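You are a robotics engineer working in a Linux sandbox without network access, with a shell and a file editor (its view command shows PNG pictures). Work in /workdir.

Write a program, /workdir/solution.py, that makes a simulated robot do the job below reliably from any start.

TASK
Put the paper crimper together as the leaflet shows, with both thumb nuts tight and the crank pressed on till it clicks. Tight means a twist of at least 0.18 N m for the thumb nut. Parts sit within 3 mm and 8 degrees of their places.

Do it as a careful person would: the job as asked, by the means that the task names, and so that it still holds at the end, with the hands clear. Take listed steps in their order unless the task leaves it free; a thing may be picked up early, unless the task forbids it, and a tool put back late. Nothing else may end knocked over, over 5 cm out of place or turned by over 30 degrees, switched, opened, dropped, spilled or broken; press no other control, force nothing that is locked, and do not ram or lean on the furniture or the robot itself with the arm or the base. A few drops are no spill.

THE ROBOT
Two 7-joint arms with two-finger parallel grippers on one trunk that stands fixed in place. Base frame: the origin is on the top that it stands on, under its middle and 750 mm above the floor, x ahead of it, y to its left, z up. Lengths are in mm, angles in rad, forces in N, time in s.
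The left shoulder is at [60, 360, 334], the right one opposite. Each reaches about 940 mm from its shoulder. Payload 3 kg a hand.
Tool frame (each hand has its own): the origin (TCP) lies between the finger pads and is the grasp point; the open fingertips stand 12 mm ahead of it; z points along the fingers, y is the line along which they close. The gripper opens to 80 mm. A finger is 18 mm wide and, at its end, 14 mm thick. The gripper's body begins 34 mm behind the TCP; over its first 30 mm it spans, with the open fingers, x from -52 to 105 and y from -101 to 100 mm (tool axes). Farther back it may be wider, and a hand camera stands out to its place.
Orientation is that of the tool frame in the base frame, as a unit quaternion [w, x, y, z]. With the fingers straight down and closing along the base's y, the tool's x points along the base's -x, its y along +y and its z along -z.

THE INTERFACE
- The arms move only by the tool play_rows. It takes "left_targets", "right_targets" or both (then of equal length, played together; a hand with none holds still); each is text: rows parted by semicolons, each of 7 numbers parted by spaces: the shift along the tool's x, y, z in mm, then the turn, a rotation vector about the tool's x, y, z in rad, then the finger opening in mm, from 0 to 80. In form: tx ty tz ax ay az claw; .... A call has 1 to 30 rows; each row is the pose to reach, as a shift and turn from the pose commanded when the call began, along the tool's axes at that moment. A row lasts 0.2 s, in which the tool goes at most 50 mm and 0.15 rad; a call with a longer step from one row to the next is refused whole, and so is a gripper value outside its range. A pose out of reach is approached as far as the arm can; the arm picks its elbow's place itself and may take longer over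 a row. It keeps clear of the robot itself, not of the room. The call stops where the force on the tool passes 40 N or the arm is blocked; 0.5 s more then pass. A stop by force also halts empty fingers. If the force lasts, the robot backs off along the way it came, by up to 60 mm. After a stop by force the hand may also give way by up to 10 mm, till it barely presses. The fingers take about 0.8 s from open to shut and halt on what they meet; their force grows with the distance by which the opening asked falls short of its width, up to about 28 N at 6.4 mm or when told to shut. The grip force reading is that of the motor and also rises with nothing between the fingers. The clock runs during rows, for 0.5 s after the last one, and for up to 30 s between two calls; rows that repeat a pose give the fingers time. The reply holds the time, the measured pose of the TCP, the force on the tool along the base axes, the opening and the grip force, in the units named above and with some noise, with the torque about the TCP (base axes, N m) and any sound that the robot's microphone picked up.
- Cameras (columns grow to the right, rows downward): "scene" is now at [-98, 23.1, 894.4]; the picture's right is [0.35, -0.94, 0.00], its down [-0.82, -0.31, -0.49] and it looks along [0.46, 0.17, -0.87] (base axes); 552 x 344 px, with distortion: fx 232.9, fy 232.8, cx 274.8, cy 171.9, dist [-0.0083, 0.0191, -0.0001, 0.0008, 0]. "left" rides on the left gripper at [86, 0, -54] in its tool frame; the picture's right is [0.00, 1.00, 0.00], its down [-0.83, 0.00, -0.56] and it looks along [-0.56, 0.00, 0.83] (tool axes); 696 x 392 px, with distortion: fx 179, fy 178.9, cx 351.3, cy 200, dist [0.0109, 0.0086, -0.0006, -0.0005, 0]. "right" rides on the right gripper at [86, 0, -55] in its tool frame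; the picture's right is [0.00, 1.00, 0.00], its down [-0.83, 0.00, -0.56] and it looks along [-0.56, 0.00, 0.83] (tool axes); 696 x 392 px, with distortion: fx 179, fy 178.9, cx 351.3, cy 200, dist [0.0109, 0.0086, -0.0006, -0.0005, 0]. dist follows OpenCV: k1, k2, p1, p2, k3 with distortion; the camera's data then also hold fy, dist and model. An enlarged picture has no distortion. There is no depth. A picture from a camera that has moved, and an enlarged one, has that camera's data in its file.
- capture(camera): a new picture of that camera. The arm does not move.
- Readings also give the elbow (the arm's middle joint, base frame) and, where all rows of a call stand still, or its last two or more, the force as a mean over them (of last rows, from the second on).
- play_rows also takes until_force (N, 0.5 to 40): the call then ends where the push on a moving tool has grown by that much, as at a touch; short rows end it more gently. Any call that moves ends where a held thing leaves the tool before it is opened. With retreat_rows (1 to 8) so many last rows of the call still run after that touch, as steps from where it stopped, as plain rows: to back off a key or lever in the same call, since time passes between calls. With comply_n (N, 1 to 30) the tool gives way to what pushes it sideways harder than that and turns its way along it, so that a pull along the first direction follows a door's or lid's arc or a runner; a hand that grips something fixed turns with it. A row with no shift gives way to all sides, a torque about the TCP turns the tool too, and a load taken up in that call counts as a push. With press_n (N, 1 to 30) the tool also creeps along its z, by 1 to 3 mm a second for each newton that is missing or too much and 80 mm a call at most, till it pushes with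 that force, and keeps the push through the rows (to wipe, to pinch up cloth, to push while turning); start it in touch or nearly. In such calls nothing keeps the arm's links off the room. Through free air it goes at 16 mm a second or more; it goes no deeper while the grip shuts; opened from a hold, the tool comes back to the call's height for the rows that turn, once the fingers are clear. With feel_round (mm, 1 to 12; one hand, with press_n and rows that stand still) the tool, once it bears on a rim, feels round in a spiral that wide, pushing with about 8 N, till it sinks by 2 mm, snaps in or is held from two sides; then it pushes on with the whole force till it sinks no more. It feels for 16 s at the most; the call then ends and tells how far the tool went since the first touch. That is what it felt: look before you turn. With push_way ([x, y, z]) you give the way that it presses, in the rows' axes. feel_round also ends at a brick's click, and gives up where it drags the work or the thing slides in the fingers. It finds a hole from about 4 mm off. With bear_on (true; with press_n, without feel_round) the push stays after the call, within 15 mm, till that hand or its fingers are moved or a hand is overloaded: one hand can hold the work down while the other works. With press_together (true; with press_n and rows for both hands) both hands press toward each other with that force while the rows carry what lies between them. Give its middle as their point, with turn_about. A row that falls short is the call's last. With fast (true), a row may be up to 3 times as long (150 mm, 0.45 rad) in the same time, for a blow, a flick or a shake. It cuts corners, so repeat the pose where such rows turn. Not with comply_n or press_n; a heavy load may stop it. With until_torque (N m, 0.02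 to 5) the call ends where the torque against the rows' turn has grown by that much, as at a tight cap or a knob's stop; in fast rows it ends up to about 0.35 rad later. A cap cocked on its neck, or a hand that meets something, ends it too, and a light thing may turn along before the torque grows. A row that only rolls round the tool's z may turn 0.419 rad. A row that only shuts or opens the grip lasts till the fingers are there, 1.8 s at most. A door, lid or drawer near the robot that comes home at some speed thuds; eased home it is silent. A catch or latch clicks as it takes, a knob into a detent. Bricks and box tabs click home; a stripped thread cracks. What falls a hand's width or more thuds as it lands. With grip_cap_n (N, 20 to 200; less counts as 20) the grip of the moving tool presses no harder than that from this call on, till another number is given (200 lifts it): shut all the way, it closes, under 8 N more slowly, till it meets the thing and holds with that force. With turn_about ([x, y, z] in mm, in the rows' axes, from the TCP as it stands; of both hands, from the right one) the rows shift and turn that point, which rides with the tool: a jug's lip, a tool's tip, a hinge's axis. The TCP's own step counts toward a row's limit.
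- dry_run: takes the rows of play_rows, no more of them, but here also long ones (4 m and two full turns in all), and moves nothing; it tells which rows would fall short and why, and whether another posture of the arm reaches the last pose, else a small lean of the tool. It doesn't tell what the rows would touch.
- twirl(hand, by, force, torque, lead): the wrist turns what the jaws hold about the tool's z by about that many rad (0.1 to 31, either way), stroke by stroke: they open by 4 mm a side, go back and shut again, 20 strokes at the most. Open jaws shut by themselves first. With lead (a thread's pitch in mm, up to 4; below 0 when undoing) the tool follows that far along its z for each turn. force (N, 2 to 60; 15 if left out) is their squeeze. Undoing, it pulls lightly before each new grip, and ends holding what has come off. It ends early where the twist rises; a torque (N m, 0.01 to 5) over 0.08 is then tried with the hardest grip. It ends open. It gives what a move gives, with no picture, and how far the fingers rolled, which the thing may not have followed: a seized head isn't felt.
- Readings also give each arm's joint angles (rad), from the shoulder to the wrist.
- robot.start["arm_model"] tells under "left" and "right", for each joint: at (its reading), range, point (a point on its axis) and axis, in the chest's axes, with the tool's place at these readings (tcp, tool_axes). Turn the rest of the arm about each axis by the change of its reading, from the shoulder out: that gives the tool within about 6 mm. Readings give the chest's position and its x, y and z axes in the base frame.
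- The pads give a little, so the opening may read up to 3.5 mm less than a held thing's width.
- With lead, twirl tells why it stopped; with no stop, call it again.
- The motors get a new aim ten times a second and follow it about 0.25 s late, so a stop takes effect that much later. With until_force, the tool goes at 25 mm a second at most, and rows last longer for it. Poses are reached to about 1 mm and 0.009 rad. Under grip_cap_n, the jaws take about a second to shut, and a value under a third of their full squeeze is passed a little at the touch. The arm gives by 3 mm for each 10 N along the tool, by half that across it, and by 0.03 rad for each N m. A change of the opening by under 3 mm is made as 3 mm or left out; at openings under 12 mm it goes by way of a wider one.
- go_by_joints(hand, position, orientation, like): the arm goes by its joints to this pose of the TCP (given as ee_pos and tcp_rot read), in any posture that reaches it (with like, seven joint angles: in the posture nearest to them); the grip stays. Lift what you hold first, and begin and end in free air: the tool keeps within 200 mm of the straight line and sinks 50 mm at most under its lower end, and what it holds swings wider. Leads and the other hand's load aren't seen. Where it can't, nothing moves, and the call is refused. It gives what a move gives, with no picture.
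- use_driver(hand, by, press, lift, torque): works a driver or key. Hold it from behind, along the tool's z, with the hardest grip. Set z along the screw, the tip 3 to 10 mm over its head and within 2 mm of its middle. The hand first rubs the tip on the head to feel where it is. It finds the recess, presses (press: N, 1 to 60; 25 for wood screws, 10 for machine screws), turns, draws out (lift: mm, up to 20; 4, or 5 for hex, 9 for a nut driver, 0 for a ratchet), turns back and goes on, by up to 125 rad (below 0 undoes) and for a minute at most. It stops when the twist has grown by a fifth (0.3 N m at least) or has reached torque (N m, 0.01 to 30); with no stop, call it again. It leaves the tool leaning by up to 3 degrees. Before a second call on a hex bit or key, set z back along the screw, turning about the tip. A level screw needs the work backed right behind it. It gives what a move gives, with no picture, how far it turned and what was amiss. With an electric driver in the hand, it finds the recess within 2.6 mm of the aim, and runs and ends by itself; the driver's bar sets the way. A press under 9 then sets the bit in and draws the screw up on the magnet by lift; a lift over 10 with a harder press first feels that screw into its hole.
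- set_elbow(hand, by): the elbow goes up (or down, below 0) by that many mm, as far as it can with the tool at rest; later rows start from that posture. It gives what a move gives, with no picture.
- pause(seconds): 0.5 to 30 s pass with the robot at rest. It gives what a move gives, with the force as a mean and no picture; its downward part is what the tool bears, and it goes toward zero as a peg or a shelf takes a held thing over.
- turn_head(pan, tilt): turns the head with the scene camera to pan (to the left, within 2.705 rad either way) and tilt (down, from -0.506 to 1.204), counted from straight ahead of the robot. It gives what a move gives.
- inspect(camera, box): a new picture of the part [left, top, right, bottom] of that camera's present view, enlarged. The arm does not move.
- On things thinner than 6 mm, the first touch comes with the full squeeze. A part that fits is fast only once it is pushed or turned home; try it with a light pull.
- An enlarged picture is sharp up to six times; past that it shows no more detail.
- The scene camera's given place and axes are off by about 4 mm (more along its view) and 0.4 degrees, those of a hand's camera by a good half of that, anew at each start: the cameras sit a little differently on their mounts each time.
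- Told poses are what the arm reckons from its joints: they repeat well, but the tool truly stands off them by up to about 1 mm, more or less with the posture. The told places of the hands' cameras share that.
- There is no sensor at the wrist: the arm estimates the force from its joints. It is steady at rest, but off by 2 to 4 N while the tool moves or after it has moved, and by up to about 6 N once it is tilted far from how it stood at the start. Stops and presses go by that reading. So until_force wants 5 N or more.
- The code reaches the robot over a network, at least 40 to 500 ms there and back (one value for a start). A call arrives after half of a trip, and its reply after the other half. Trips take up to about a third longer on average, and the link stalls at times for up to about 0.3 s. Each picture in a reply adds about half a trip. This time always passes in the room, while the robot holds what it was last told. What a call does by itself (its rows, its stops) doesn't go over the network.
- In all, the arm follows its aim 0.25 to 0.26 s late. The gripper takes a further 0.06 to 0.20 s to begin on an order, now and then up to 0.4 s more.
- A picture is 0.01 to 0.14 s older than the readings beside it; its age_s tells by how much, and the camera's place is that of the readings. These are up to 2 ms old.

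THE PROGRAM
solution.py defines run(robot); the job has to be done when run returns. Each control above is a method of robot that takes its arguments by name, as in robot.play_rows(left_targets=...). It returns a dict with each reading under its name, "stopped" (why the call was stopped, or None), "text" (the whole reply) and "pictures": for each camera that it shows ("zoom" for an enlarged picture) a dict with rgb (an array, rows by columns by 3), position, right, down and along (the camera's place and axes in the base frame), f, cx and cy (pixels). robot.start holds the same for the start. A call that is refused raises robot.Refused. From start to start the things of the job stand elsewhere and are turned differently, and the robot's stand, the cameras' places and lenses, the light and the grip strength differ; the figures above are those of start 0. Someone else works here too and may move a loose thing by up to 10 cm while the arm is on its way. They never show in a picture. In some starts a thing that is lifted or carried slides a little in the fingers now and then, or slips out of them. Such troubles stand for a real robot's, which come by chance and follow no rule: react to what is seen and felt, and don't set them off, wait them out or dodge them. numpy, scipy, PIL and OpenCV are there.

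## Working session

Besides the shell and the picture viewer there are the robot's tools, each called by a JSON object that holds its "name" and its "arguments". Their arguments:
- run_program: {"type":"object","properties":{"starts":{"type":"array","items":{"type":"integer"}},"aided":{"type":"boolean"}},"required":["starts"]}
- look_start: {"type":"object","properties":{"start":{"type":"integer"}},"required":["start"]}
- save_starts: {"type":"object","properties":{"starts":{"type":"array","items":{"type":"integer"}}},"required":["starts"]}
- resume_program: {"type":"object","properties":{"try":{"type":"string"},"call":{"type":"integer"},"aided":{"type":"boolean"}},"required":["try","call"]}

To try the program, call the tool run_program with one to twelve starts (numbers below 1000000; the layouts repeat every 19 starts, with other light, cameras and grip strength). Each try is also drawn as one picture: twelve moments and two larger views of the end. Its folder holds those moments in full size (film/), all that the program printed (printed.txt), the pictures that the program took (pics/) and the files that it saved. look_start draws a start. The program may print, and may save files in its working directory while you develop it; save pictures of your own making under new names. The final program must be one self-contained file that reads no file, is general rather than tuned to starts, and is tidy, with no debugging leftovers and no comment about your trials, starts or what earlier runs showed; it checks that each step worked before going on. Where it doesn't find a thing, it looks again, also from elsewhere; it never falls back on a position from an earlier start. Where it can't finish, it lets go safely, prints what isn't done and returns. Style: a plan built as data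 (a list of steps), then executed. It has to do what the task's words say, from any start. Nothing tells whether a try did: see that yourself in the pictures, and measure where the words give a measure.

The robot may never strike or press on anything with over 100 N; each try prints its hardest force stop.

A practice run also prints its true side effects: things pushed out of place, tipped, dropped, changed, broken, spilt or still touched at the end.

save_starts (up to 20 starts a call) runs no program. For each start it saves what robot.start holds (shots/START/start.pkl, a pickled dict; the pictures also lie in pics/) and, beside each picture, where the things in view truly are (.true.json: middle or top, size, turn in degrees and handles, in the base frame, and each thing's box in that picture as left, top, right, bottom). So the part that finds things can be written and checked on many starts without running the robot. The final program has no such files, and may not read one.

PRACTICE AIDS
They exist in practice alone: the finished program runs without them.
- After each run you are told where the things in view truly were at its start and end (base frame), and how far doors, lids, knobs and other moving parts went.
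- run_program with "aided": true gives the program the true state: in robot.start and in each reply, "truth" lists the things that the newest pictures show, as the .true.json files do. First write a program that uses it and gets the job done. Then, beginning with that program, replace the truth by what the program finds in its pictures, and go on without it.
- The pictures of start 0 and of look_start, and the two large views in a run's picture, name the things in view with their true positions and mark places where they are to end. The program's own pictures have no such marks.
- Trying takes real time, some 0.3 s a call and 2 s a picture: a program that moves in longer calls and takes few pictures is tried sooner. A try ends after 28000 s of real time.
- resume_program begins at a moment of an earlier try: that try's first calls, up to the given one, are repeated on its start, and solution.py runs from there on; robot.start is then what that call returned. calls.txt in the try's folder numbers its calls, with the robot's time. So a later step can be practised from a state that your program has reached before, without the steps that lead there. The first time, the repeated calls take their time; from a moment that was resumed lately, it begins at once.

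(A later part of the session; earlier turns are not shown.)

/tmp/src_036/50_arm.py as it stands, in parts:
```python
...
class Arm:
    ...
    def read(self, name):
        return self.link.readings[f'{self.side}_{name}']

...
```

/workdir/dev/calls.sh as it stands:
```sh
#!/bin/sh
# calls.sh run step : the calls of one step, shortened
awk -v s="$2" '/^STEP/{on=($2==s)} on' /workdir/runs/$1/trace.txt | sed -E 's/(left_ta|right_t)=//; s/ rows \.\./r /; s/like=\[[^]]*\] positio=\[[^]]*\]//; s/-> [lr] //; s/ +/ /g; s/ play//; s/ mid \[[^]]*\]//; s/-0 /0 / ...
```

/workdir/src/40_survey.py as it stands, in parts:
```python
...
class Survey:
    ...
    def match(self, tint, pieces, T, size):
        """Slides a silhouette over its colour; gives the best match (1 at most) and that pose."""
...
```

```bash
cd /workdir && sh dev/calls.sh 037_start7 12 220 | cut -c1-220 | head -120 | grep -v "^ *\(base\|leaflet\|fittings\|roller\|sleeve\|idler\|drive\|bridge\|thumb\)"
```

```text
STEP 12 crank on the drive shaft call 578 t 913.8
 GRASP crank ('left', 'grip', [66], 'w', 51, 'cant', 0, 'cost 2.5', 'direct', True, '[ 379.93 -236.13 24.1 ]', '[ 0.4 0.39 -0.83]') 1.8s
 579 t918 2r 0 0 0 0 0 0 70 [301.2, -28.7, 112.1] F [2.3, 1.4, -1.2] Tz 0.01 w 69.6 
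 580 t920 go_b [383.2, -233.5, 113.0] F [2.1, 1.1, -0.8] Tz 0.04 w 69.6 
 581 t922 2r 0 0 0 0 0 -0.79 70 [382.8, -233.2, 113.5] F [1.2, -0.1, -0.2] Tz 0.07 w 69.6 
 583 t923 2r 0 0 0 0 0 0.79 70 [383.0, -233.6, 113.8] F [1.2, 1.5, 1.0] Tz -0.07 w 69.6 
 LOCATE o058_crank True [ 388.53 -206.32 15.54] lean 94.2 yaw -45.6 moved [ 1.59 -1.41 -2.76] sup 0.67 TRUE [383.0, -235.0, 14.0] yaw -46.0 tilt 92 0.4s
 GRASP crank ('left', 'grip', [26], 'w', 16, 'cant', 0, 'cost 2.1', 'direct', True, '[ 382.3 -261.63 23.11]', '[ 0.4 0.39 -0.83]') 0.7s
 585 t926 2r 0 0 0 0 0 0 23 [383.1, -233.4, 113.4] F [1.1, 1.6, 1.6] Tz 0.04 w 22.8 
 586 t928 go_b [300.0, -266.5, 218.3] F [0.5, 1.2, 0.2] Tz 0.01 w 22.8 
 587 t930 go_b [344.2, -298.2, 100.8] F [2.6, -1.0, 2.8] Tz 0.11 w 22.8 
 STILL True crank [1.42 1.1 0.02] across 1.8 sup 0.65
 589 dry_run 
 590 t932 1r -0.16 0 40 0 0 0 23 [360.1, -283.3, 67.7] F [1.5, 0.7, 0.2] Tz -0.13 w 22.8 
 591 t935 13r 0 0 55 0 0 0 23 until_f=10 [382.2, -261.2, 20.9] F [4.5, -0.7, -0.5] Tz 0.11 w 22.8 
 592 t937 2r 0 0 0 0 0 0 0 [382.3, -261.3, 20.9] F [4.3, -0.6, -0.5] Tz 0.11 w 14.3 
 593 t938 3r 11.26 0.04 -16.53 0 0 0 0 [382.1, -261.2, 41.8] F [3.3, 0.1, 0.4] Tz 0.0 w 16.1 
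 594 t939 3r 42.13 0.16 -61.89 0 0 0 0 [382.2, -261.4, 116.0] F [3.2, 0.0, 1.5] Tz 0.03 w 14.3 
 595 t941 go_b [300.1, -203.6, 219.2] F [3.1, 0.5, 0.2] Tz -0.04 w 14.3 
 596 t945 go_b [274.8, -9.1, 141.0] F [1.9, 0.0, 1.1] Tz 0.07 w 14.3 
 597 t946 3r 0 0 0 0 0 -1.22 0 [274.9, -8.7, 140.8] F [3.0, -0.4, 3.0] Tz 0.14 w 14.3 
 599 t948 3r 0 0 0 0 0 1.22 0 [274.9, -8.8, 140.9] F [3.6, -0.6, 2.7] Tz 0.42 w 14.3 
 LOCATE o059_base True [303.76 36.63 0.03] lean 0.0 yaw -92.7 moved [-0.54 1.39 0.03] sup 0.56 TRUE [303.0, 35.0, 38.0] yaw -93.0 tilt 0 0.2s
 HOLD o060_held shift [-4.24 1.58 7.54] turn [-14.71 -15.21 -11.77] sup 0.77 [293.35 32.37 102.91] lean 15.7 yaw -138.3 TRUE [282.0, 16.0, 124.0] yaw -138.0 tilt 15
 TIP [0.15 0.01]
 602 dry_run 
 603 t952 4r -1.75 1.44 4.13 0.26 0.27 0.22 0 [272.0, -5.6, 140.0] F [3.3, -1.2, 1.8] Tz 0.27 w 14.3 
 604 t953 1r 8.93 -0.07 9.03 0 0 0 0 [272.2, -5.7, 127.9] F [1.9, -1.5, 1.8] Tz 0.16 w 14.3 
 605 t955 9r 7.03 -0.06 7.11 0 0 0 0 until_f=10 [271.7, -5.5, 125.1] F [2.6, -1.1, 1.8] Tz 0.13 w 14.3 ["stopped in row 7 (left hand): the force on the tool changed by as much as was asked; the commanded pose now lies on
 606 t972 2r 0 0 0 0 0 0 0 press_n=9 push_wa=[0.71, -0.0, 0.71] feel_ro=2.5 [272.5, -5.6, 120.0] F [1.7, 0.0, 11.1] Tz 0.22 w 14.7 ['the left tool went since the first touch: [0.5, 0.3, -5.2]']
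 607 t974 3r 1.98 -2.23 1.45 -0.05 0.02 -0.01 0 until_f=10 [275.1, -7.0, 119.6] F [0.7, -2.4, 15.4] Tz 0.07 w 15.0 
 608 t976 2r 0 0 0 0 0 0 24 [275.5, -7.2, 120.4] F [1.9, 0.2, 2.0] Tz 0.1 w 23.8 
 609 t977 2r 0 55 -15 0 0 0 24 [221.0, -19.9, 126.7] F [4.0, 2.4, 2.5] Tz 0.28 w 23.8 
 611 t979 2r -0.3 -55.2 11.11 0.01 0 0 24 [275.6, -7.0, 117.8] F [3.2, -0.3, 2.6] Tz 0.22 w 23.8 
 LOCATE o061_base True [304.41 35.39 0.1 ] lean 0.0 yaw -92.6 moved [ 0.66 -1.23 0.1 ] sup 0.57 TRUE [303.0, 35.0, 38.0] yaw -93.0 tilt 0 0.2s
 LOCATE o062_crank False [303.43 14.12 65.4 ] lean 0.0 yaw -156.9 moved [0. 0. 0.] sup 0.15 TRUE [136.0, 14.0, 9.0] yaw -101.0 tilt 90 onbase [21.3 0. 65.3] lean 0.0 yaw -64.3 11.9s
 SETBACK the crank is not seen on the base
 613 t993 3r 0 0 -25 0 0 0 24 [276.4, -24.3, 136.3] F [2.3, 0.1, 1.2] Tz 0.08 w 23.8 
 614 t994 1r -4.86 0.04 -4.91 0 0 0 24 [276.7, -24.1, 142.7] F [2.4, -0.4, 1.4] Tz -0.03 w 23.8 
 615 t996 go_b [300.2, 98.7, 254.5] F [3.7, -0.2, 1.4] Tz -0.04 w 23.8 
 616 t1000 go_b [289.8, 650.3, 418.7] F [1.3, -0.1, 0.6] Tz 0.14 w 23.8 
 617 t1004 go_b [-275.6, 585.5, 368.1] F [4.3, 0.9, 2.2] Tz -0.02 w 23.8 
 618 t1005 turn pan=0.0 tilt=1.15 [-275.5, 585.6, 368.6] F [4.1, 0.7, 2.1] Tz -0.03 w 23.8 
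 619 capture 
 STOCK o063_survey missing []
 crank [116. 34.57 9.9 ] lean 88.7 yaw -100.3 TRUE [136.0, 14.0, 9.0] yaw -101.0 tilt 90
 GRASP crank ('right', 'grip', [24], 'w', 16, 'cant', 0, 'cost 2.7', 'direct', True, '[151.18 -8.45 19.32]', '[-0.46 0.17 -0.87]') 2.0s
 626 t1017 go_b [366.0, -569.2, 419.0] F [-1.0, -1.6, 1.3] Tz -0.1 w 35.7 
 627 t1019 2r 0 0 0 0 0 0 70 [365.8, -569.5, 419.0] F [-0.9, -1.6, 1.3] Tz -0.1 w 69.6 
 628 t1023 go_b [136.4, 13.6, 107.7] F [-0.3, -0.8, 0.9] Tz 0.09 w 69.6 
 629 t1024 2r 0 0 0 0 0 -0.79 70 [136.8, 13.9, 107.8] F [0.0, -0.5, 0.9] Tz -0.04 w 69.6 
 631 t1026 2r 0 0 0 0 0 0.79 70 [136.8, 13.0, 108.3] F [-1.1, -1.4, 0.6] Tz 0.11 w 69.6 
 LOCATE o064_crank True [116.26 34.66 8.94] lean 92.1 yaw -100.6 moved [ 0.26 0.09 -0.96] sup 0.71 TRUE [136.0, 14.0, 9.0] yaw -101.0 tilt 90 0.4s
 GRASP crank ('right', 'grip', [24], 'w', 16, 'cant', 0, 'cost 2.1', 'direct', True, '[151.94 -7.83 17.18]', '[-0.52 0.1 -0.85]') 1.2s
 633 t1029 2r 0 0 0 0 0 0 23 [136.8, 13.3, 107.7] F [-1.0, -1.2, 0.8] Tz 0.07 w 22.8 
 634 t1033 go_b [201.6, -17.3, 96.7] F [-2.0, -0.3, 0.5] Tz -0.39 w 22.8 
 STILL True crank [-0.81 0.58 0.01] across 1.0 sup 0.73
 636 dry_run 
 637 t1035 1r 0 0 40 0 0 0 23 [180.9, -13.0, 62.9] F [-0.5, 0.7, 0.2] Tz -0.21 w 22.8 
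 638 t1038 13r 0 0 55 0 0 0 23 until_f=10 [152.0, -8.1, 15.9] F [-1.0, 0.0, 0.5] Tz -0.25 w 22.8 
 639 t1040 2r 0 0 0 0 0 0 0 [152.2, -8.0, 16.3] F [-1.2, 0.0, 1.2] Tz -0.26 w 14.3 
 640 t1041 3r 10.63 0.1 -16.94 0 0 0 0 [151.8, -8.0, 36.3] F [-1.4, -0.1, -0.5] Tz -0.3 w 14.3 
 641 t1042 4r 43.04 0.4 -68.59 0 0 0 0 [151.7, -7.9, 116.6] F [-1.4, -0.5, -0.2] Tz -0.31 w 14.3 
 642 t1046 go_b [291.1, -70.7, 419.6] F [-0.2, -0.9, -0.2] Tz 0.06 w 14.3 
 643 t1050 go_b [290.4, 47.1, 141.9] F [-0.4, -0.2, -1.8] Tz -0.41 w 14.3 
 644 t1052 3r 0 0 0 0 0 1.22 0 [290.3, 47.3, 142.2] F [1.0, -1.1, -1.8] Tz -0.43 w 14.3 
 646 t1054 3r 0 0 0 0 0 -1.21 0 [290.2, 47.5, 142.0] F [0.7, -0.8, -1.7] Tz -0.37 w 14.3 
 LOCATE o065_base True [303.11 32.59 -0.32] lean 0.0 yaw -93.3 moved [-1.06 -1.6 -0.32] sup 0.54 TRUE [303.0, 35.0, 38.0] yaw -93.0 tilt 0 0.8s
 HOLD o066_held shift [ 3.58 0.66 -0.05] turn [-0.29 -0.85 -1.07] sup 0.77 [304.99 13.08 97.4 ] lean 1.1 yaw 126.4 TRUE [294.0, 28.0, 121.0] yaw 127.0 tilt 2
 TIP [-1.07 0.05]
 649 dry_run 
 650 t1058 1r -0.51 -0.67 4.79 0.02 0.02 0.01 0 [286.5, 45.2, 139.9] F [-0.2, -0.6, -1.3] Tz -0.34 w 14.3 
 651 t1059 1r 10.88 -0.14 6.55 0 0 0 0 [286.0, 45.6, 127.3] F [-0.5, -1.2, -0.6] Tz -0.38 w 14.3 
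 652 t1061 9r 8.57 -0.11 5.16 0 0 0 0 until_f=10 [286.6, 46.0, 124.4] F [-0.6, 0.1, 0.6] Tz -0.18 w 14.3 ["stopped in row 8 (right hand): the force on the tool changed by as much as was asked; the commanded pose now lies
 653 t1069 2r 0 0 0 0 0 0 0 press_n=9 push_wa=[0.86, -0.01, 0.52] feel_ro=2.5 [289.2, 47.5, 111.1] F [0.2, -0.3, 0.2] Tz -0.39 w 14.3 ['the right tool went since the first touch: [2.7, 1.2, -13.1]', 'stopped in row 2 (ri
 654 t1071 2r 0 0 0 0 0 0 23.3 [289.3, 47.5, 111.1] F [0.6, -0.9, -0.8] Tz -0.44 w 23.4 
 655 t1072 3r 0 0 -25 0 0 0 23.3 [307.7, 59.5, 124.2] F [0.4, -1.0, -2.3] Tz -0.41 w 23.4 
 656 t1073 2r -40.27 0.11 -23.32 0 0 0 23.3 [306.5, 59.2, 170.8] F [-0.1, 0.1, -1.2] Tz -0.29 w 23.4 
 657 t1075 3r 0 0 0 0 0 1.22 23.3 [307.5, 59.3, 169.9] F [-1.0, -1.5, -0.9] Tz -0.41 w 23.4 
 659 t1076 3r 0 0 0 0 0 -1.23 23.3 [306.8, 59.2, 170.0] F [0.7, -1.0, -1.0] Tz -0.5 w 23.4 
 LOCATE o067_base True [303.51 33.93 -0.34] lean 0.0 yaw -92.4 moved [ 0.4 1.34 -0.34] sup 0.60 TRUE [303.0, 35.0, 38.0] yaw -93.0 tilt 0 0.2s
 LOCATE o068_crank True [303.72 12.01 66.17] lean 0.0 yaw 126.0 moved [ 1.09 -0.64 1.21] sup 0.63 TRUE [293.0, 27.0, 91.0] yaw 125.0 tilt 0 onbase [21.89 1.11 66.51] lean 0.0 yaw -141.7 0.1s
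```

```bash
cd /workdir && python3 - <<'E'
import re,glob
n=0
for f in sorted(glob.glob('/workdir/runs/03[0-9]_*/trace.txt')):
    L=open(f).read().split('\n'); step=None
    for i,l in enumerate(L):
        m=re.match(r'STEP (\d+)',l)
        if m: step=int(m[1])
        if l.startswith(' HOLD'): h=re.search(r'shift (\[.*?\]) turn (\[.*?\]) sup ([\d.]+)',l); n+=1
        if 'feel_ro' in l:
            went=re.search(r'first touch: (\[.*?\])',l); t=re.search(r"stopped in row \d+ \(\w+ hand\): (.{0,60})",l)
            nxt=next((x for x in L[i+1:] if (x.startswith(' LOCATE') and '_base' not in x) or 'SETBACK' in x or 'feel_ro' in x or x.startswith(' HOLD')),'')
            r=re.search(r'_(\w+) (True|False).*(onbase \[.*?\] lean [\d.]+)',nxt)
            print(f.split('/')[-2],step,'hold',h[2],h[3],'went',went and went[1],t and t[1][:40],'=>',(r[2],r[3]) if r else nxt[:50])
print(n,'holds')
E
grep -l "could not be calibrated\|base is not where" runs/0[0-3][0-6]_*/printed.txt runs/02*/printed.txt | sort -u | head -20
```

```text
031_start12 5 hold [-0.08  0.3   0.01] 0.87 went [-0.6, 2.2, -59.2] it sank and bears again, or is held from => ('True', 'onbase [-65.17  -0.31  15.34] lean 0.0')
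031_start12 6 hold [-0.17  0.26  0.01] 0.89 went [-0.8, 2.6, -59.2] it sank and bears again, or is held from => ('True', 'onbase [64.86 -0.57 15.49] lean 0.0')
031_start13 6 hold [-0.    0.16  1.36] 0.69 went [0.2, 3.0, -12.1] it sank and bears again, or is held from =>    204 t322 play right_t=2 rows ..0 0 0 0 0 0 0 pr
031_start13 6 hold [-0.    0.16  1.36] 0.69 went [0.5, 0.6, -20.0] it sank and bears again, or is held from => ('True', 'onbase [64.39 -1.12 14.98] lean 0.0')
031_start13 8 hold [-0.04 -0.19 -0.  ] 0.87 went [-0.3, 2.5, -4.8] it sank and bears again, or is held from => ('True', 'onbase [-64.91  -0.34  70.24] lean 0.0')
031_start13 10 hold [-0.19  0.    0.  ] 0.84 went [-2.2, 1.6, -4.9] it sank and bears again, or is held from => ('True', 'onbase [64.83 -0.28 70.4 ] lean 0.0')
031_start16 4 hold [-0.11 -0.28 -0.18] 0.91 went [0.0, 0.0, -35.0] it sank and bears again, or is held from => ('True', 'onbase [21.62  0.05 16.87] lean 0.0')
031_start16 5 hold [0.04 0.25 0.  ] 0.71 went [-0.1, 0.3, -47.2] it sank and bears again, or is held from => ('True', 'onbase [-64.96   0.54  16.2 ] lean 0.0')
031_start16 6 hold [ 0.08  0.33 -0.04] 0.79 went [-0.3, -0.8, -58.8] it sank and bears again, or is held from => ('True', 'onbase [64.93  0.4  15.74] lean 0.0')
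031_start16 7 hold [ 0.15 -0.18  0.16] 0.72 went [-0.3, -0.7, -8.3] it sank and bears again, or is held from => ('True', 'onbase [-0.6   0.8  55.16] lean 0.0')
031_start16 10 hold [ 0.02 15.63  0.9 ] 0.64 went [-0.2, -1.1, -5.0] it sank and bears again, or is held from =>    442 t651 play left_ta=2 rows ..0 0 0 0 0 0 0 pr
031_start16 10 hold [ 0.02 15.63  0.9 ] 0.64 went [-3.8, 5.3, -2.9] it sank and bears again, or is held from => ('True', 'onbase [64.82 -0.1  70.73] lean 0.0')
031_start17 5 hold [-0.37  0.33  0.03] 0.90 went [-1.0, -2.0, -59.2] it sank and bears again, or is held from => ('True', 'onbase [-64.91  -0.04  15.81] lean 0.0')
031_start17 6 hold [-0.02 -4.15 -1.84] 0.58 went [1.3, -0.6, -17.7] it sank and bears again, or is held from => ('True', 'onbase [63.1   0.46 16.29] lean 0.0')
031_start17 10 hold [-0.02 -0.01  0.13] 0.66 went [-0.1, -0.2, -0.2] it sank and bears again, or is held from => ('True', 'onbase [64.78 -0.49 70.27] lean 0.0')
031_start3 5 hold [-0.06  0.06 -0.  ] 0.60 went [0.3, -2.4, -59.2] it sank and bears again, or is held from => ('True', 'onbase [-64.85   0.2   15.63] lean 0.0')
031_start3 6 hold [ 0.09  0.18 -0.01] 0.92 went [-0.4, 1.9, -59.1] it sank and bears again, or is held from => ('True', 'onbase [64.67 -0.04 15.85] lean 0.0')
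031_start3 8 hold [ 0.02  0.49 -0.  ] 0.85 went [-1.2, 2.4, -3.0] it sank and bears again, or is held from =>    244 t359 play left_ta=2 rows ..0 0 0 0 0 0 0 pr
031_start3 8 hold [ 0.02  0.49 -0.  ] 0.85 went [-0.8, -0.2, -0.1] it sank and bears again, or is held from =>  HOLD o036_held shift [ 0.96 -0.05 -0.79] turn [-0
031_start3 8 hold [-0.46  6.42  1.38] 0.81 went [-2.0, 2.3, -4.7] it sank and bears again, or is held from =>    258 t381 play left_ta=2 rows ..0 0 0 0 0 0 0 pr
031_start3 8 hold [-0.46  6.42  1.38] 0.81 went [-0.2, 0.0, 0.0] it sank and bears again, or is held from =>  HOLD o038_held shift [-0.06 -0.74  0.01] turn [-0
031_start3 8 hold [-0.2   0.21  0.79] 0.63 went [3.5, -1.1, -4.6] it sank and bears again, or is held from =>    272 t409 play left_ta=2 rows ..0 0 0 0 0 0 0 pr
031_start3 8 hold [-0.2   0.21  0.79] 0.63 went [-0.7, 0.3, 0.0] it sank and bears again, or is held from =>  HOLD o040_held shift [-0.41 -0.25 -0.08] turn [ 0
031_start3 8 hold [ 0.01 -0.06 -0.  ] 0.66 went [2.9, -1.1, -4.9] it sank and bears again, or is held from =>    286 t435 play left_ta=2 rows ..0 0 0 0 0 0 0 pr
031_start3 8 hold [ 0.01 -0.06 -0.  ] 0.66 went [-2.6, -0.1, 0.0] it sank and bears again, or is held from =>  SETBACK the left arm finds no way
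031_start4 5 hold [-0.07  0.11  0.02] 0.61 went [-0.1, -0.9, -47.0] it sank and bears again, or is held from => ('True', 'onbase [-64.76   0.23  15.32] lean 0.0')
031_start4 6 hold [-0.04  0.48  0.  ] 0.89 went [0.0, 2.5, -12.7] it sank and bears again, or is held from => ('True', 'onbase [64.45  0.38 16.02] lean 0.0')
031_start4 8 hold [ 0.04  0.31 -0.  ] 0.82 went [-2.7, 2.0, -4.4] it sank and bears again, or is held from =>    246 t338 play left_ta=2 rows ..0 0 0 0 0 0 0 pr
031_start4 8 hold [ 0.04  0.31 -0.  ] 0.82 went [-2.7, 0.8, -0.9] it sank and bears again, or is held from => ('True', 'onbase [-65.15  -0.19  70.28] lean 0.0')
031_start4 10 hold [ 0.19  0.28 -0.02] 0.85 went [-0.4, 1.8, -4.7] it sank and bears again, or is held from => ('True', 'onbase [64.84 -0.11 70.24] lean 0.0')
031_start8 3 hold [ 0.03 -0.4  -0.36] 0.69 went [-2.3, 1.3, -18.0] it sank and bears again, or is held from => ('True', 'onbase [-21.31   0.07  16.81] lean 0.0')
031_start9 5 hold [-0.22  0.38  0.03] 0.91 went [-0.8, -2.2, -59.2] it sank and bears again, or is held from => ('True', 'onbase [-65.05   0.01  15.25] lean 0.0')
031_start9 7 hold [-0.46  0.53 -0.09] 0.53 went [0.1, 0.0, -0.6] None => ('True', 'onbase [-0.34 -0.76 55.78] lean 0.0')
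031_start9 8 hold [ 0.22 -2.    0.18] 0.80 went [0.2, 1.8, -4.9] it sank and bears again, or is held from => ('True', 'onbase [-64.7   -0.3   70.03] lean 0.0')
031_start9 10 hold [-0.06  1.52  0.05] 0.81 went [-2.8, 1.2, -4.9] it sank and bears again, or is held from => ('True', 'onbase [64.08  0.55 70.64] lean 0.0')
031_start9 12 hold [-0.33 -0.4   2.84] 0.78 went [2.5, -2.8, -13.2] it sank and bears again, or is held from => ('True', 'onbase [21.17 -0.57 66.52] lean 0.0')
032_start19 4 hold [-0.    0.21  0.22] 0.90 went [-0.1, -0.4, -34.9] it sank and bears again, or is held from => ('True', 'onbase [21.74 -0.31 16.87] lean 0.0')
032_start19 5 hold [ 0.11  0.54 -0.03] 0.91 went [0.2, 0.2, -0.1] None => ('True', 'onbase [-64.72   0.1   15.72] lean 0.0')
032_start19 6 hold [ 0.22  0.4  -0.02] 0.91 went [-0.5, 1.0, -47.2] it sank and bears again, or is held from => ('True', 'onbase [64.55 -0.86 15.62] lean 0.0')
032_start19 7 hold [ 0.07  0.03 -0.24] 0.70 went [-0.1, 0.3, -8.5] it sank and bears again, or is held from => ('True', 'onbase [ 0.09 -0.4  55.44] lean 0.0')
032_start21 5 hold [ 0.18  0.27 -0.02] 0.87 went [-0.3, -1.3, 0.0] it sank and bears again, or is held from => ('True', 'onbase [-64.48  -0.17  15.92] lean 0.0')
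032_start21 12 hold [-0.75 -2.45  6.39] 0.74 went [2.4, -2.5, -13.1] it sank and bears again, or is held from => ('True', 'onbase [20.71  0.6  66.34] lean 0.0')
032_start22 5 hold [-0.19  0.36  0.02] 0.92 went [0.1, -0.4, -47.2] it sank and bears again, or is held from => ('True', 'onbase [-64.6   -0.07  15.51] lean 0.0')
032_start22 6 hold [ 0.03  0.21 -0.  ] 0.90 went [-0.4, 0.0, -11.2] it sank and bears again, or is held from =>    169 t231 play left_ta=2 rows ..0 0 0 0 0 0 0 pr
032_start22 6 hold [ 0.03  0.21 -0.  ] 0.90 went [0.6, 0.5, -0.3] None => ('True', 'onbase [64.81  0.27 15.38] lean 0.0')
032_start22 7 hold [-0.41  1.38  0.13] 0.70 went [-0.4, -1.1, -8.1] it sank and bears again, or is held from => ('True', 'onbase [ 0.83 -0.91 55.36] lean 0.0')
032_start24 6 hold [-0.04  0.41  0.01] 0.92 went [-0.1, 0.7, -47.2] it sank and bears again, or is held from => ('True', 'onbase [64.64 -0.26 15.62] lean 0.0')
032_start25 5 hold [ 0.2   0.23 -0.01] 0.92 went [-0.7, -0.6, -47.2] it sank and bears again, or is held from => ('True', 'onbase [-64.86  -0.84  15.86] lean 0.0')
032_start25 6 hold [ 0.39  0.3  -0.03] 0.88 went [-0.7, -0.2, -47.1] it sank and bears again, or is held from => ('True', 'onbase [64.42 -0.17 15.41] lean 0.0')
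032_start29 5 hold [-0.05  0.42  0.01] 0.91 went [-0.6, -0.4, -47.2] it sank and bears again, or is held from => ('True', 'onbase [-65.09  -0.14  14.89] lean 0.0')
032_start29 6 hold [ 0.03  0.27 -0.  ] 0.92 went [0.3, 0.3, 0.0] None => ('True', 'onbase [64.97  0.06 15.23] lean 0.0')
032_start33 5 hold [-0.1  -6.01 -0.25] 0.47 went [0.9, 1.8, -59.1] it sank and bears again, or is held from => ('True', 'onbase [-64.84   0.43  15.38] lean 0.0')
032_start33 7 hold [-0.08 -0.31 -0.45] 0.75 went [-0.2, -0.3, -19.9] it sank and bears again, or is held from => ('True', 'onbase [ 0.16 -0.46 55.07] lean 0.0')
032_start33 12 hold [ 0.12 -1.68 -0.14] 0.76 went [-0.8, -3.1, -13.7] it sank and bears again, or is held from => ('True', 'onbase [20.3   0.22 66.57] lean 2.5')
032_start37 5 hold [ 0.46  0.33 -0.06] 0.86 went [0.2, 0.5, -47.0] it sank and bears again, or is held from => ('True', 'onbase [-65.59   0.45  15.47] lean 0.0')
032_start37 6 hold [-0.01 -3.54 -0.68] 0.45 went [0.3, 0.2, -52.0] it sank and bears again, or is held from => ('True', 'onbase [63.94 -0.81 14.35] lean 0.0')
035_start0 5 hold [-0.02  0.64  0.01] 0.93 went [0.2, 0.1, -0.2] None => ('True', 'onbase [-65.24  -0.1   15.32] lean 0.0')
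035_start0 6 hold [-0.16  0.25  0.01] 0.92 went [-0.3, 1.2, -47.2] it sank and bears again, or is held from => ('True', 'onbase [64.32 -0.7  15.97] lean 0.0')
035_start1 5 hold [ 0.14  0.46 -0.02] 0.92 went [-0.6, -0.7, -47.2] it sank and bears again, or is held from => ('True', 'onbase [-64.72  -0.69  15.44] lean 0.0')
035_start1 6 hold [ 0.09  0.41 -0.02] 0.90 went [-0.5, 0.9, -47.2] it sank and bears again, or is held from => ('True', 'onbase [64.48  0.05 16.02] lean 0.0')
035_start1 7 hold [-0.04  0.69 -0.92] 0.71 went [-0.6, -1.2, -8.3] it sank and bears again, or is held from => ('True', 'onbase [ 0.98 -0.79 55.44] lean 0.0')
035_start1 12 hold [ 0.37 -1.26  0.44] 0.77 went [-3.4, -1.6, -14.0] it sank and bears again, or is held from => ('True', 'onbase [21.45  0.75 66.81] lean 0.0')
035_start10 4 hold [-0.23  0.01  0.24] 0.86 went [0.9, 0.4, 0.1] it sank and bears again, or is held from => ('True', 'onbase [21.22  0.14 16.6 ] lean 0.0')
035_start10 6 hold [-0.16  0.31  0.01] 0.92 went [0.6, 0.7, -47.3] it sank and bears again, or is held from => ('True', 'onbase [64.93 -0.03 15.64] lean 0.0')
035_start24 6 hold [ 0.09  0.35 -0.01] 0.92 went [-0.4, 0.8, -47.2] it sank and bears again, or is held from => ('True', 'onbase [64.54 -0.5  15.61] lean 0.0')
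035_start24 8 hold [-0.02  5.88  0.23] 0.59 went [1.9, -1.8, -5.2] it sank and bears again, or is held from => ('True', 'onbase [-65.27   0.41  70.51] lean 0.0')
035_start24 10 hold [-0.02 -4.58  0.86] 0.51 went [2.1, 8.2, -5.8] it sank and bears again, or is held from => ('False', 'onbase [65.  -0.  70.7] lean 0.0')
035_start3 7 hold [-0.04 -0.71 -0.29] 0.69 went [0.2, -0.7, -8.5] it sank and bears again, or is held from => ('True', 'onbase [ 0.71  0.31 55.17] lean 0.0')
035_start30 5 hold [ 0.16  0.27 -0.01] 0.92 went [0.2, -0.6, -47.1] it sank and bears again, or is held from => ('True', 'onbase [-64.79  -0.57  15.68] lean 0.0')
035_start30 7 hold [-0.15 -0.37 -0.68] 0.67 went [0.3, -0.7, -4.5] None => ('True', 'onbase [ 0.78  0.33 54.89] lean 0.0')
035_start34 5 hold [-0.02  0.16  0.  ] 0.85 went [-0.1, 0.2, -47.0] it sank and bears again, or is held from => ('True', 'onbase [-64.7   -0.51  15.28] lean 0.0')
035_start34 6 hold [-0.   -0.   -0.32] 0.93 went [0.4, 2.8, -11.7] it sank and bears again, or is held from =>    266 t423 play left_ta=2 rows ..0 0 0 0 0 0 0 pr
035_start34 6 hold [-0.   -0.   -0.32] 0.93 went [-0.3, -0.1, -0.3] None => ('True', 'onbase [62.44 -0.33 15.03] lean 0.0')
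035_start34 6 hold [-0.19  0.23  0.01] 0.88 went [-0.3, 1.0, -47.2] it sank and bears again, or is held from => ('True', 'onbase [64.34 -0.7  15.73] lean 0.0')
035_start34 7 hold [0.18 0.38 0.3 ] 0.73 went [0.3, -0.3, -8.2] it sank and bears again, or is held from => ('True', 'onbase [-0.02  0.29 55.46] lean 0.0')
035_start34 8 hold [-0.14 -0.96  1.06] 0.73 went [0.7, -0.1, -4.8] it sank and bears again, or is held from => ('True', 'onbase [-63.75  -1.52  69.8 ] lean 0.0')
035_start4 5 hold [-0.05  0.4   0.01] 0.87 went [0.2, 0.4, -47.0] it sank and bears again, or is held from => ('True', 'onbase [-64.81  -0.09  15.42] lean 0.0')
035_start5 6 hold [-0.05  0.29  0.  ] 0.90 went [-0.3, 0.8, -47.2] it sank and bears again, or is held from => ('True', 'onbase [64.61 -0.55 15.61] lean 0.0')
035_start5 8 hold [ 0.03  6.77 -0.47] 0.60 went [2.4, -1.6, -4.3] it sank and bears again, or is held from => ('True', 'onbase [-64.8   -0.59  69.97] lean 0.0')
035_start7 7 hold [-0.01 -0.4   0.66] 0.72 went [-0.9, -0.7, -7.0] it sank and bears again, or is held from => ('True', 'onbase [ 0.84 -1.2  55.55] lean 0.0')
035_start7 12 hold [-0.9   4.08  1.19] 0.66 went [-2.3, -1.0, -12.5] it sank and bears again, or is held from => ('True', 'onbase [21.78 -0.55 66.08] lean 0.0')
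035_start8 6 hold [-0.16  0.42  0.02] 0.87 went [-0.1, 0.7, -47.2] it sank and bears again, or is held from => ('True', 'onbase [64.81  0.18 16.03] lean 0.0')
035_start8 7 hold [ 0.01 -0.27 -0.46] 0.71 went [0.0, -0.7, -8.3] it sank and bears again, or is held from => ('True', 'onbase [ 0.54 -0.38 55.12] lean 0.0')
036_start40 6 hold [ 0.01 -8.51 -0.19] 0.85 went [0.6, 0.1, -46.9] it sank and bears again, or is held from => ('True', 'onbase [65.29  0.11 15.57] lean 0.0')
036_start41 7 hold [-0.47  0.35 -0.22] 0.56 went [0.0, -0.3, -7.2] it sank and bears again, or is held from => ('True', 'onbase [-0.06 -0.66 55.45] lean 0.0')
036_start46 5 hold [-0.09  0.25  0.01] 0.89 went [0.3, 0.4, -0.1] None => ('True', 'onbase [-65.2    0.55  15.57] lean 0.0')
036_start46 10 hold [-0.04  0.53  0.32] 0.74 went [-2.2, 0.1, -0.3] it sank and bears again, or is held from =>    430 t702 play left_ta=2 rows ..0 0 0 0 0 0 0 pr
036_start46 10 hold [-0.04  0.53  0.32] 0.74 went [-1.3, -0.1, -0.1] it sank and bears again, or is held from =>  HOLD o048_held shift [-0.56 -0.35 -0.3 ] turn [-0
036_start47 5 hold [ 0.08  0.29 -0.01] 0.90 went [0.1, 0.3, -0.1] None =>    134 t236 play right_t=2 rows ..0 0 0 0 0 0 0 pr
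036_start47 5 hold [ 0.08  0.29 -0.01] 0.90 went [-0.1, 0.2, -0.1] None => ('True', 'onbase [-64.74  -0.36  15.2 ] lean 0.0')
036_start47 6 hold [-0.03 -5.77  0.59] 0.80 went [0.2, -0.5, -22.7] it sank and bears again, or is held from => ('True', 'onbase [63.97 -0.17 14.98] lean 2.4')
036_start47 10 hold [ 0.01 -1.07  0.93] 0.76 went [2.4, 0.4, -4.5] it sank and bears again, or is held from => ('True', 'onbase [64.98  0.53 69.47] lean 3.1')
036_start49 5 hold [-0.24  0.49  0.05] 0.92 went [0.1, -0.7, -47.1] it sank and bears again, or is held from => ('True', 'onbase [-64.59  -0.38  15.16] lean 0.0')
036_start49 6 hold [-0.03  5.24 -1.27] 0.88 went [0.5, 0.5, -47.0] it sank and bears again, or is held from => ('True', 'onbase [64.7  -0.46 15.67] lean 0.0')
036_start49 7 hold [-0.11  0.57 -0.21] 0.71 went [0.8, -0.6, -0.6] None =>    209 t321 play right_t=2 rows ..0 0 0 0 0 0 0 pr
036_start49 7 hold [-0.11  0.57 -0.21] 0.71 went [-2.8, -1.7, -23.8] it sank and bears again, or is held from => ('True', 'onbase [ 0.45 -0.89 54.98] lean 0.0')
036_start50 6 hold [ 0.06  0.33 -0.01] 0.91 went [0.8, 1.2, -47.1] it sank and bears again, or is held from => ('True', 'onbase [64.26  0.31 15.93] lean 0.0')
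036_start50 8 hold [-0.04 -0.66  0.53] 0.79 went [1.0, -0.7, -3.9] it sank and bears again, or is held from => ('True', 'onbase [-65.32  -0.59  70.54] lean 0.0')
036_start50 12 hold [-0.27 -2.01 -0.86] 0.68 went [2.1, 0.2, -12.7] it sank and bears again, or is held from => ('True', 'onbase [21.27  0.67 66.96] lean 0.0')
036_start51 4 hold [-0.11  0.03 -0.21] 0.85 went [-2.9, -2.8, -17.6] it sank and bears again, or is held from =>    99 t166 play right_t=2 rows ..0 0 0 0 0 0 0 pre
036_start51 4 hold [-0.11  0.03 -0.21] 0.85 went [2.4, 1.0, -17.9] it sank and bears again, or is held from => ('True', 'onbase [20.94 -0.19 16.47] lean 0.0')
036_start51 7 hold [-0.1  -0.31 -0.46] 0.70 went [-0.6, -0.2, -8.2] it sank and bears again, or is held from => ('True', 'onbase [ 0.12 -0.73 54.99] lean 0.0')
036_start52 5 hold [-0.    2.44 -0.36] 0.89 went [0.2, -0.1, 0.0] None =>    137 t259 play left_ta=2 rows ..0 0 0 0 0 0 0 pr
036_start52 5 hold [-0.    2.44 -0.36] 0.89 went [0.2, 0.2, -0.1] None =>  HOLD o019_held shift [-0.17 -0.4  -0.36] turn [-0
036_start52 6 hold [-0.27  0.28  0.05] 0.89 went [-0.2, 0.2, 0.0] None => ('True', 'onbase [65.64 -0.14 15.28] lean 0.0')
036_start52 7 hold [-0.13 -0.53 -0.53] 0.74 went [0.0, 0.1, -0.1] None => ('True', 'onbase [ 0.08 -0.24 55.14] lean 0.0')
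036_start52 12 hold [ 0.18 -1.28 -1.24] 0.80 went [0.3, -3.0, -14.3] it sank and bears again, or is held from => ('True', 'onbase [20.75  1.24 66.8 ] lean 2.8')
036_start53 5 hold [ 0.    0.43 -0.  ] 0.91 went [0.0, -0.2, -47.1] it sank and bears again, or is held from => ('True', 'onbase [-65.    -0.04  15.18] lean 0.0')
036_start53 8 hold [ 0.02 -0.81 -0.13] 0.72 went [1.4, -1.0, -4.8] it sank and bears again, or is held from => ('True', 'onbase [-64.84  -0.64  69.96] lean 0.0')
036_start54 4 hold [-0.08 -0.3  -0.42] 0.84 went [-0.7, -1.5, 0.1] it sank and bears again, or is held from => ('True', 'onbase [21.52 -0.04 16.97] lean 0.0')
036_start54 7 hold [ 0.08 -0.12 -0.57] 0.71 went [-0.1, -1.1, -19.8] it sank and bears again, or is held from => ('True', 'onbase [-0.55  0.07 55.06] lean 0.0')
036_start55 7 hold [-0.16 -0.11 -0.65] 0.68 went [0.1, 0.0, -0.1] None => ('True', 'onbase [-0.04  0.09 54.89] lean 0.0')
036_start55 8 hold [0.05 0.25 0.39] 0.88 went [0.1, -1.8, -4.8] it sank and bears again, or is held from => ('True', 'onbase [-62.94  -0.3   69.78] lean 0.0')
036_start56 5 hold [ 0.2   0.35 -0.02] 0.92 went [-1.0, -0.7, -47.2] it sank and bears again, or is held from => ('True', 'onbase [-64.72  -0.57  15.35] lean 0.0')
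036_start56 6 hold [0.01 2.5  1.36] 0.93 went [0.1, 0.6, -47.0] it sank and bears again, or is held from => ('True', 'onbase [62.71  0.46 15.33] lean 0.0')
036_start56 6 hold [ 0.1   0.35 -0.01] 0.93 went [0.6, 0.4, -4.3] None => ('True', 'onbase [64.83  0.31 15.64] lean 0.0')
037_start0 6 hold [-0.35  0.26  0.03] 0.92 went [-0.6, 0.7, -47.2] it sank and bears again, or is held from => ('True', 'onbase [65.1  -0.82 15.54] lean 0.0')
037_start0 7 hold [ 0.06  0.08 -0.5 ] 0.74 went [0.5, -0.3, -4.6] None => ('True', 'onbase [ 0.31 -0.37 55.19] lean 0.0')
037_start1 7 hold [ 0.09  0.18 -0.42] 0.69 went [0.0, 0.0, 0.0] None =>    279 t468 play right_t=2 rows ..0 0 0 0 0 0 0 pr
037_start1 7 hold [ 0.09  0.18 -0.42] 0.69 went [-0.9, -0.5, -8.0] it sank and bears again, or is held from => ('True', 'onbase [ 0.5  -0.22 55.05] lean 0.0')
037_start1 8 hold [ 0.14 -0.35  0.02] 0.78 went [-2.4, 0.6, -5.0] it sank and bears again, or is held from => ('True', 'onbase [-64.96   0.34  69.66] lean 0.0')
037_start10 5 hold [-0.29  0.37  0.04] 0.90 went [0.2, 0.2, -0.1] None => ('True', 'onbase [-65.04   0.01  15.34] lean 0.0')
037_start12 5 hold [-0.4   0.39  0.03] 0.88 went [-0.8, 0.7, -47.2] it sank and bears again, or is held from => ('True', 'onbase [-65.19  -0.09  15.46] lean 0.0')
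037_start12 8 hold [-0.14 -0.38  1.79] 0.78 went [-0.2, -1.0, -3.9] it sank and bears again, or is held from => ('True', 'onbase [-65.08   0.46  70.28] lean 0.0')
037_start12 12 hold [ 0.37 -1.81  0.53] 0.76 went [-0.4, -3.4, -13.4] it sank and bears again, or is held from => ('True', 'onbase [20.45  0.66 66.17] lean 2.1')
037_start13 6 hold [0.   1.34 0.07] 0.93 went [-0.7, 1.2, -34.4] it sank and bears again, or is held from => ('True', 'onbase [64.94 -0.15 16.3 ] lean 0.0')
037_start15 5 hold [ 0.13  0.22 -0.02] 0.92 went [0.3, -0.1, 0.0] None => ('True', 'onbase [-65.29  -0.13  14.97] lean 0.0')
037_start15 7 hold [-0.    0.11 -0.43] 0.66 went [-0.4, -1.5, -8.3] it sank and bears again, or is held from => ('True', 'onbase [ 0.35 -0.8  54.35] lean 0.0')
037_start16 6 hold [-0.25  0.4   0.03] 0.90 went [0.3, -0.2, -0.2] None => ('True', 'onbase [64.81 -0.16 14.97] lean 0.0')
037_start16 7 hold [ 0.11  0.17 -0.34] 0.75 went [0.0, 0.1, 0.0] None =>    304 t438 play right_t=2 rows ..0 0 0 0 0 0 0 pr
037_start16 7 hold [ 0.11  0.17 -0.34] 0.75 went [-0.8, -0.5, -8.3] it sank and bears again, or is held from => ('True', 'onbase [-0.22  0.2  55.04] lean 0.0')
037_start16 10 hold [-0.01  0.35  0.11] 0.69 went [1.8, 0.7, -4.9] it sank and bears again, or is held from => ('True', 'onbase [65.29  0.45 70.05] lean 0.0')
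037_start4 5 hold [-0.26  0.33  0.02] 0.92 went [0.2, -0.3, -47.1] it sank and bears again, or is held from => ('True', 'onbase [-65.03  -0.23  15.33] lean 0.0')
037_start4 6 hold [ 0.08  0.21 -0.01] 0.91 went [0.4, 0.7, -47.2] it sank and bears again, or is held from => ('True', 'onbase [64.64 -0.21 15.61] lean 0.0')
037_start5 6 hold [ 0.23  0.43 -0.04] 0.92 went [-0.2, 0.6, -47.2] it sank and bears again, or is held from => ('True', 'onbase [64.77 -0.07 15.23] lean 0.0')
037_start5 7 hold [-0.11 -0.45 -0.28] 0.71 went [0.1, 0.2, -7.9] it sank and bears again, or is held from => ('True', 'onbase [ 0.19  0.2  55.12] lean 0.0')
037_start5 10 hold [-0.08  0.18  1.13] 0.76 went [2.2, 0.4, -4.9] it sank and bears again, or is held from => ('True', 'onbase [65.   -0.99 70.24] lean 0.0')
037_start6 5 hold [-0.28  0.36  0.01] 0.91 went [-0.6, -0.4, -47.2] it sank and bears again, or is held from => ('True', 'onbase [-64.53  -0.38  15.94] lean 0.0')
037_start7 12 hold [-14.71 -15.21 -11.77] 0.77 went [0.5, 0.3, -5.2] None => ('False', 'onbase [21.3  0.  65.3] lean 0.0')
037_start7 12 hold [-0.29 -0.85 -1.07] 0.77 went [2.7, 1.2, -13.1] it sank and bears again, or is held from => ('True', 'onbase [21.89  1.11 66.51] lean 0.0')
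411 holds
runs/024_start0/printed.txt
runs/024_start1/printed.txt
runs/029_start2/printed.txt
runs/032_start30/printed.txt
```

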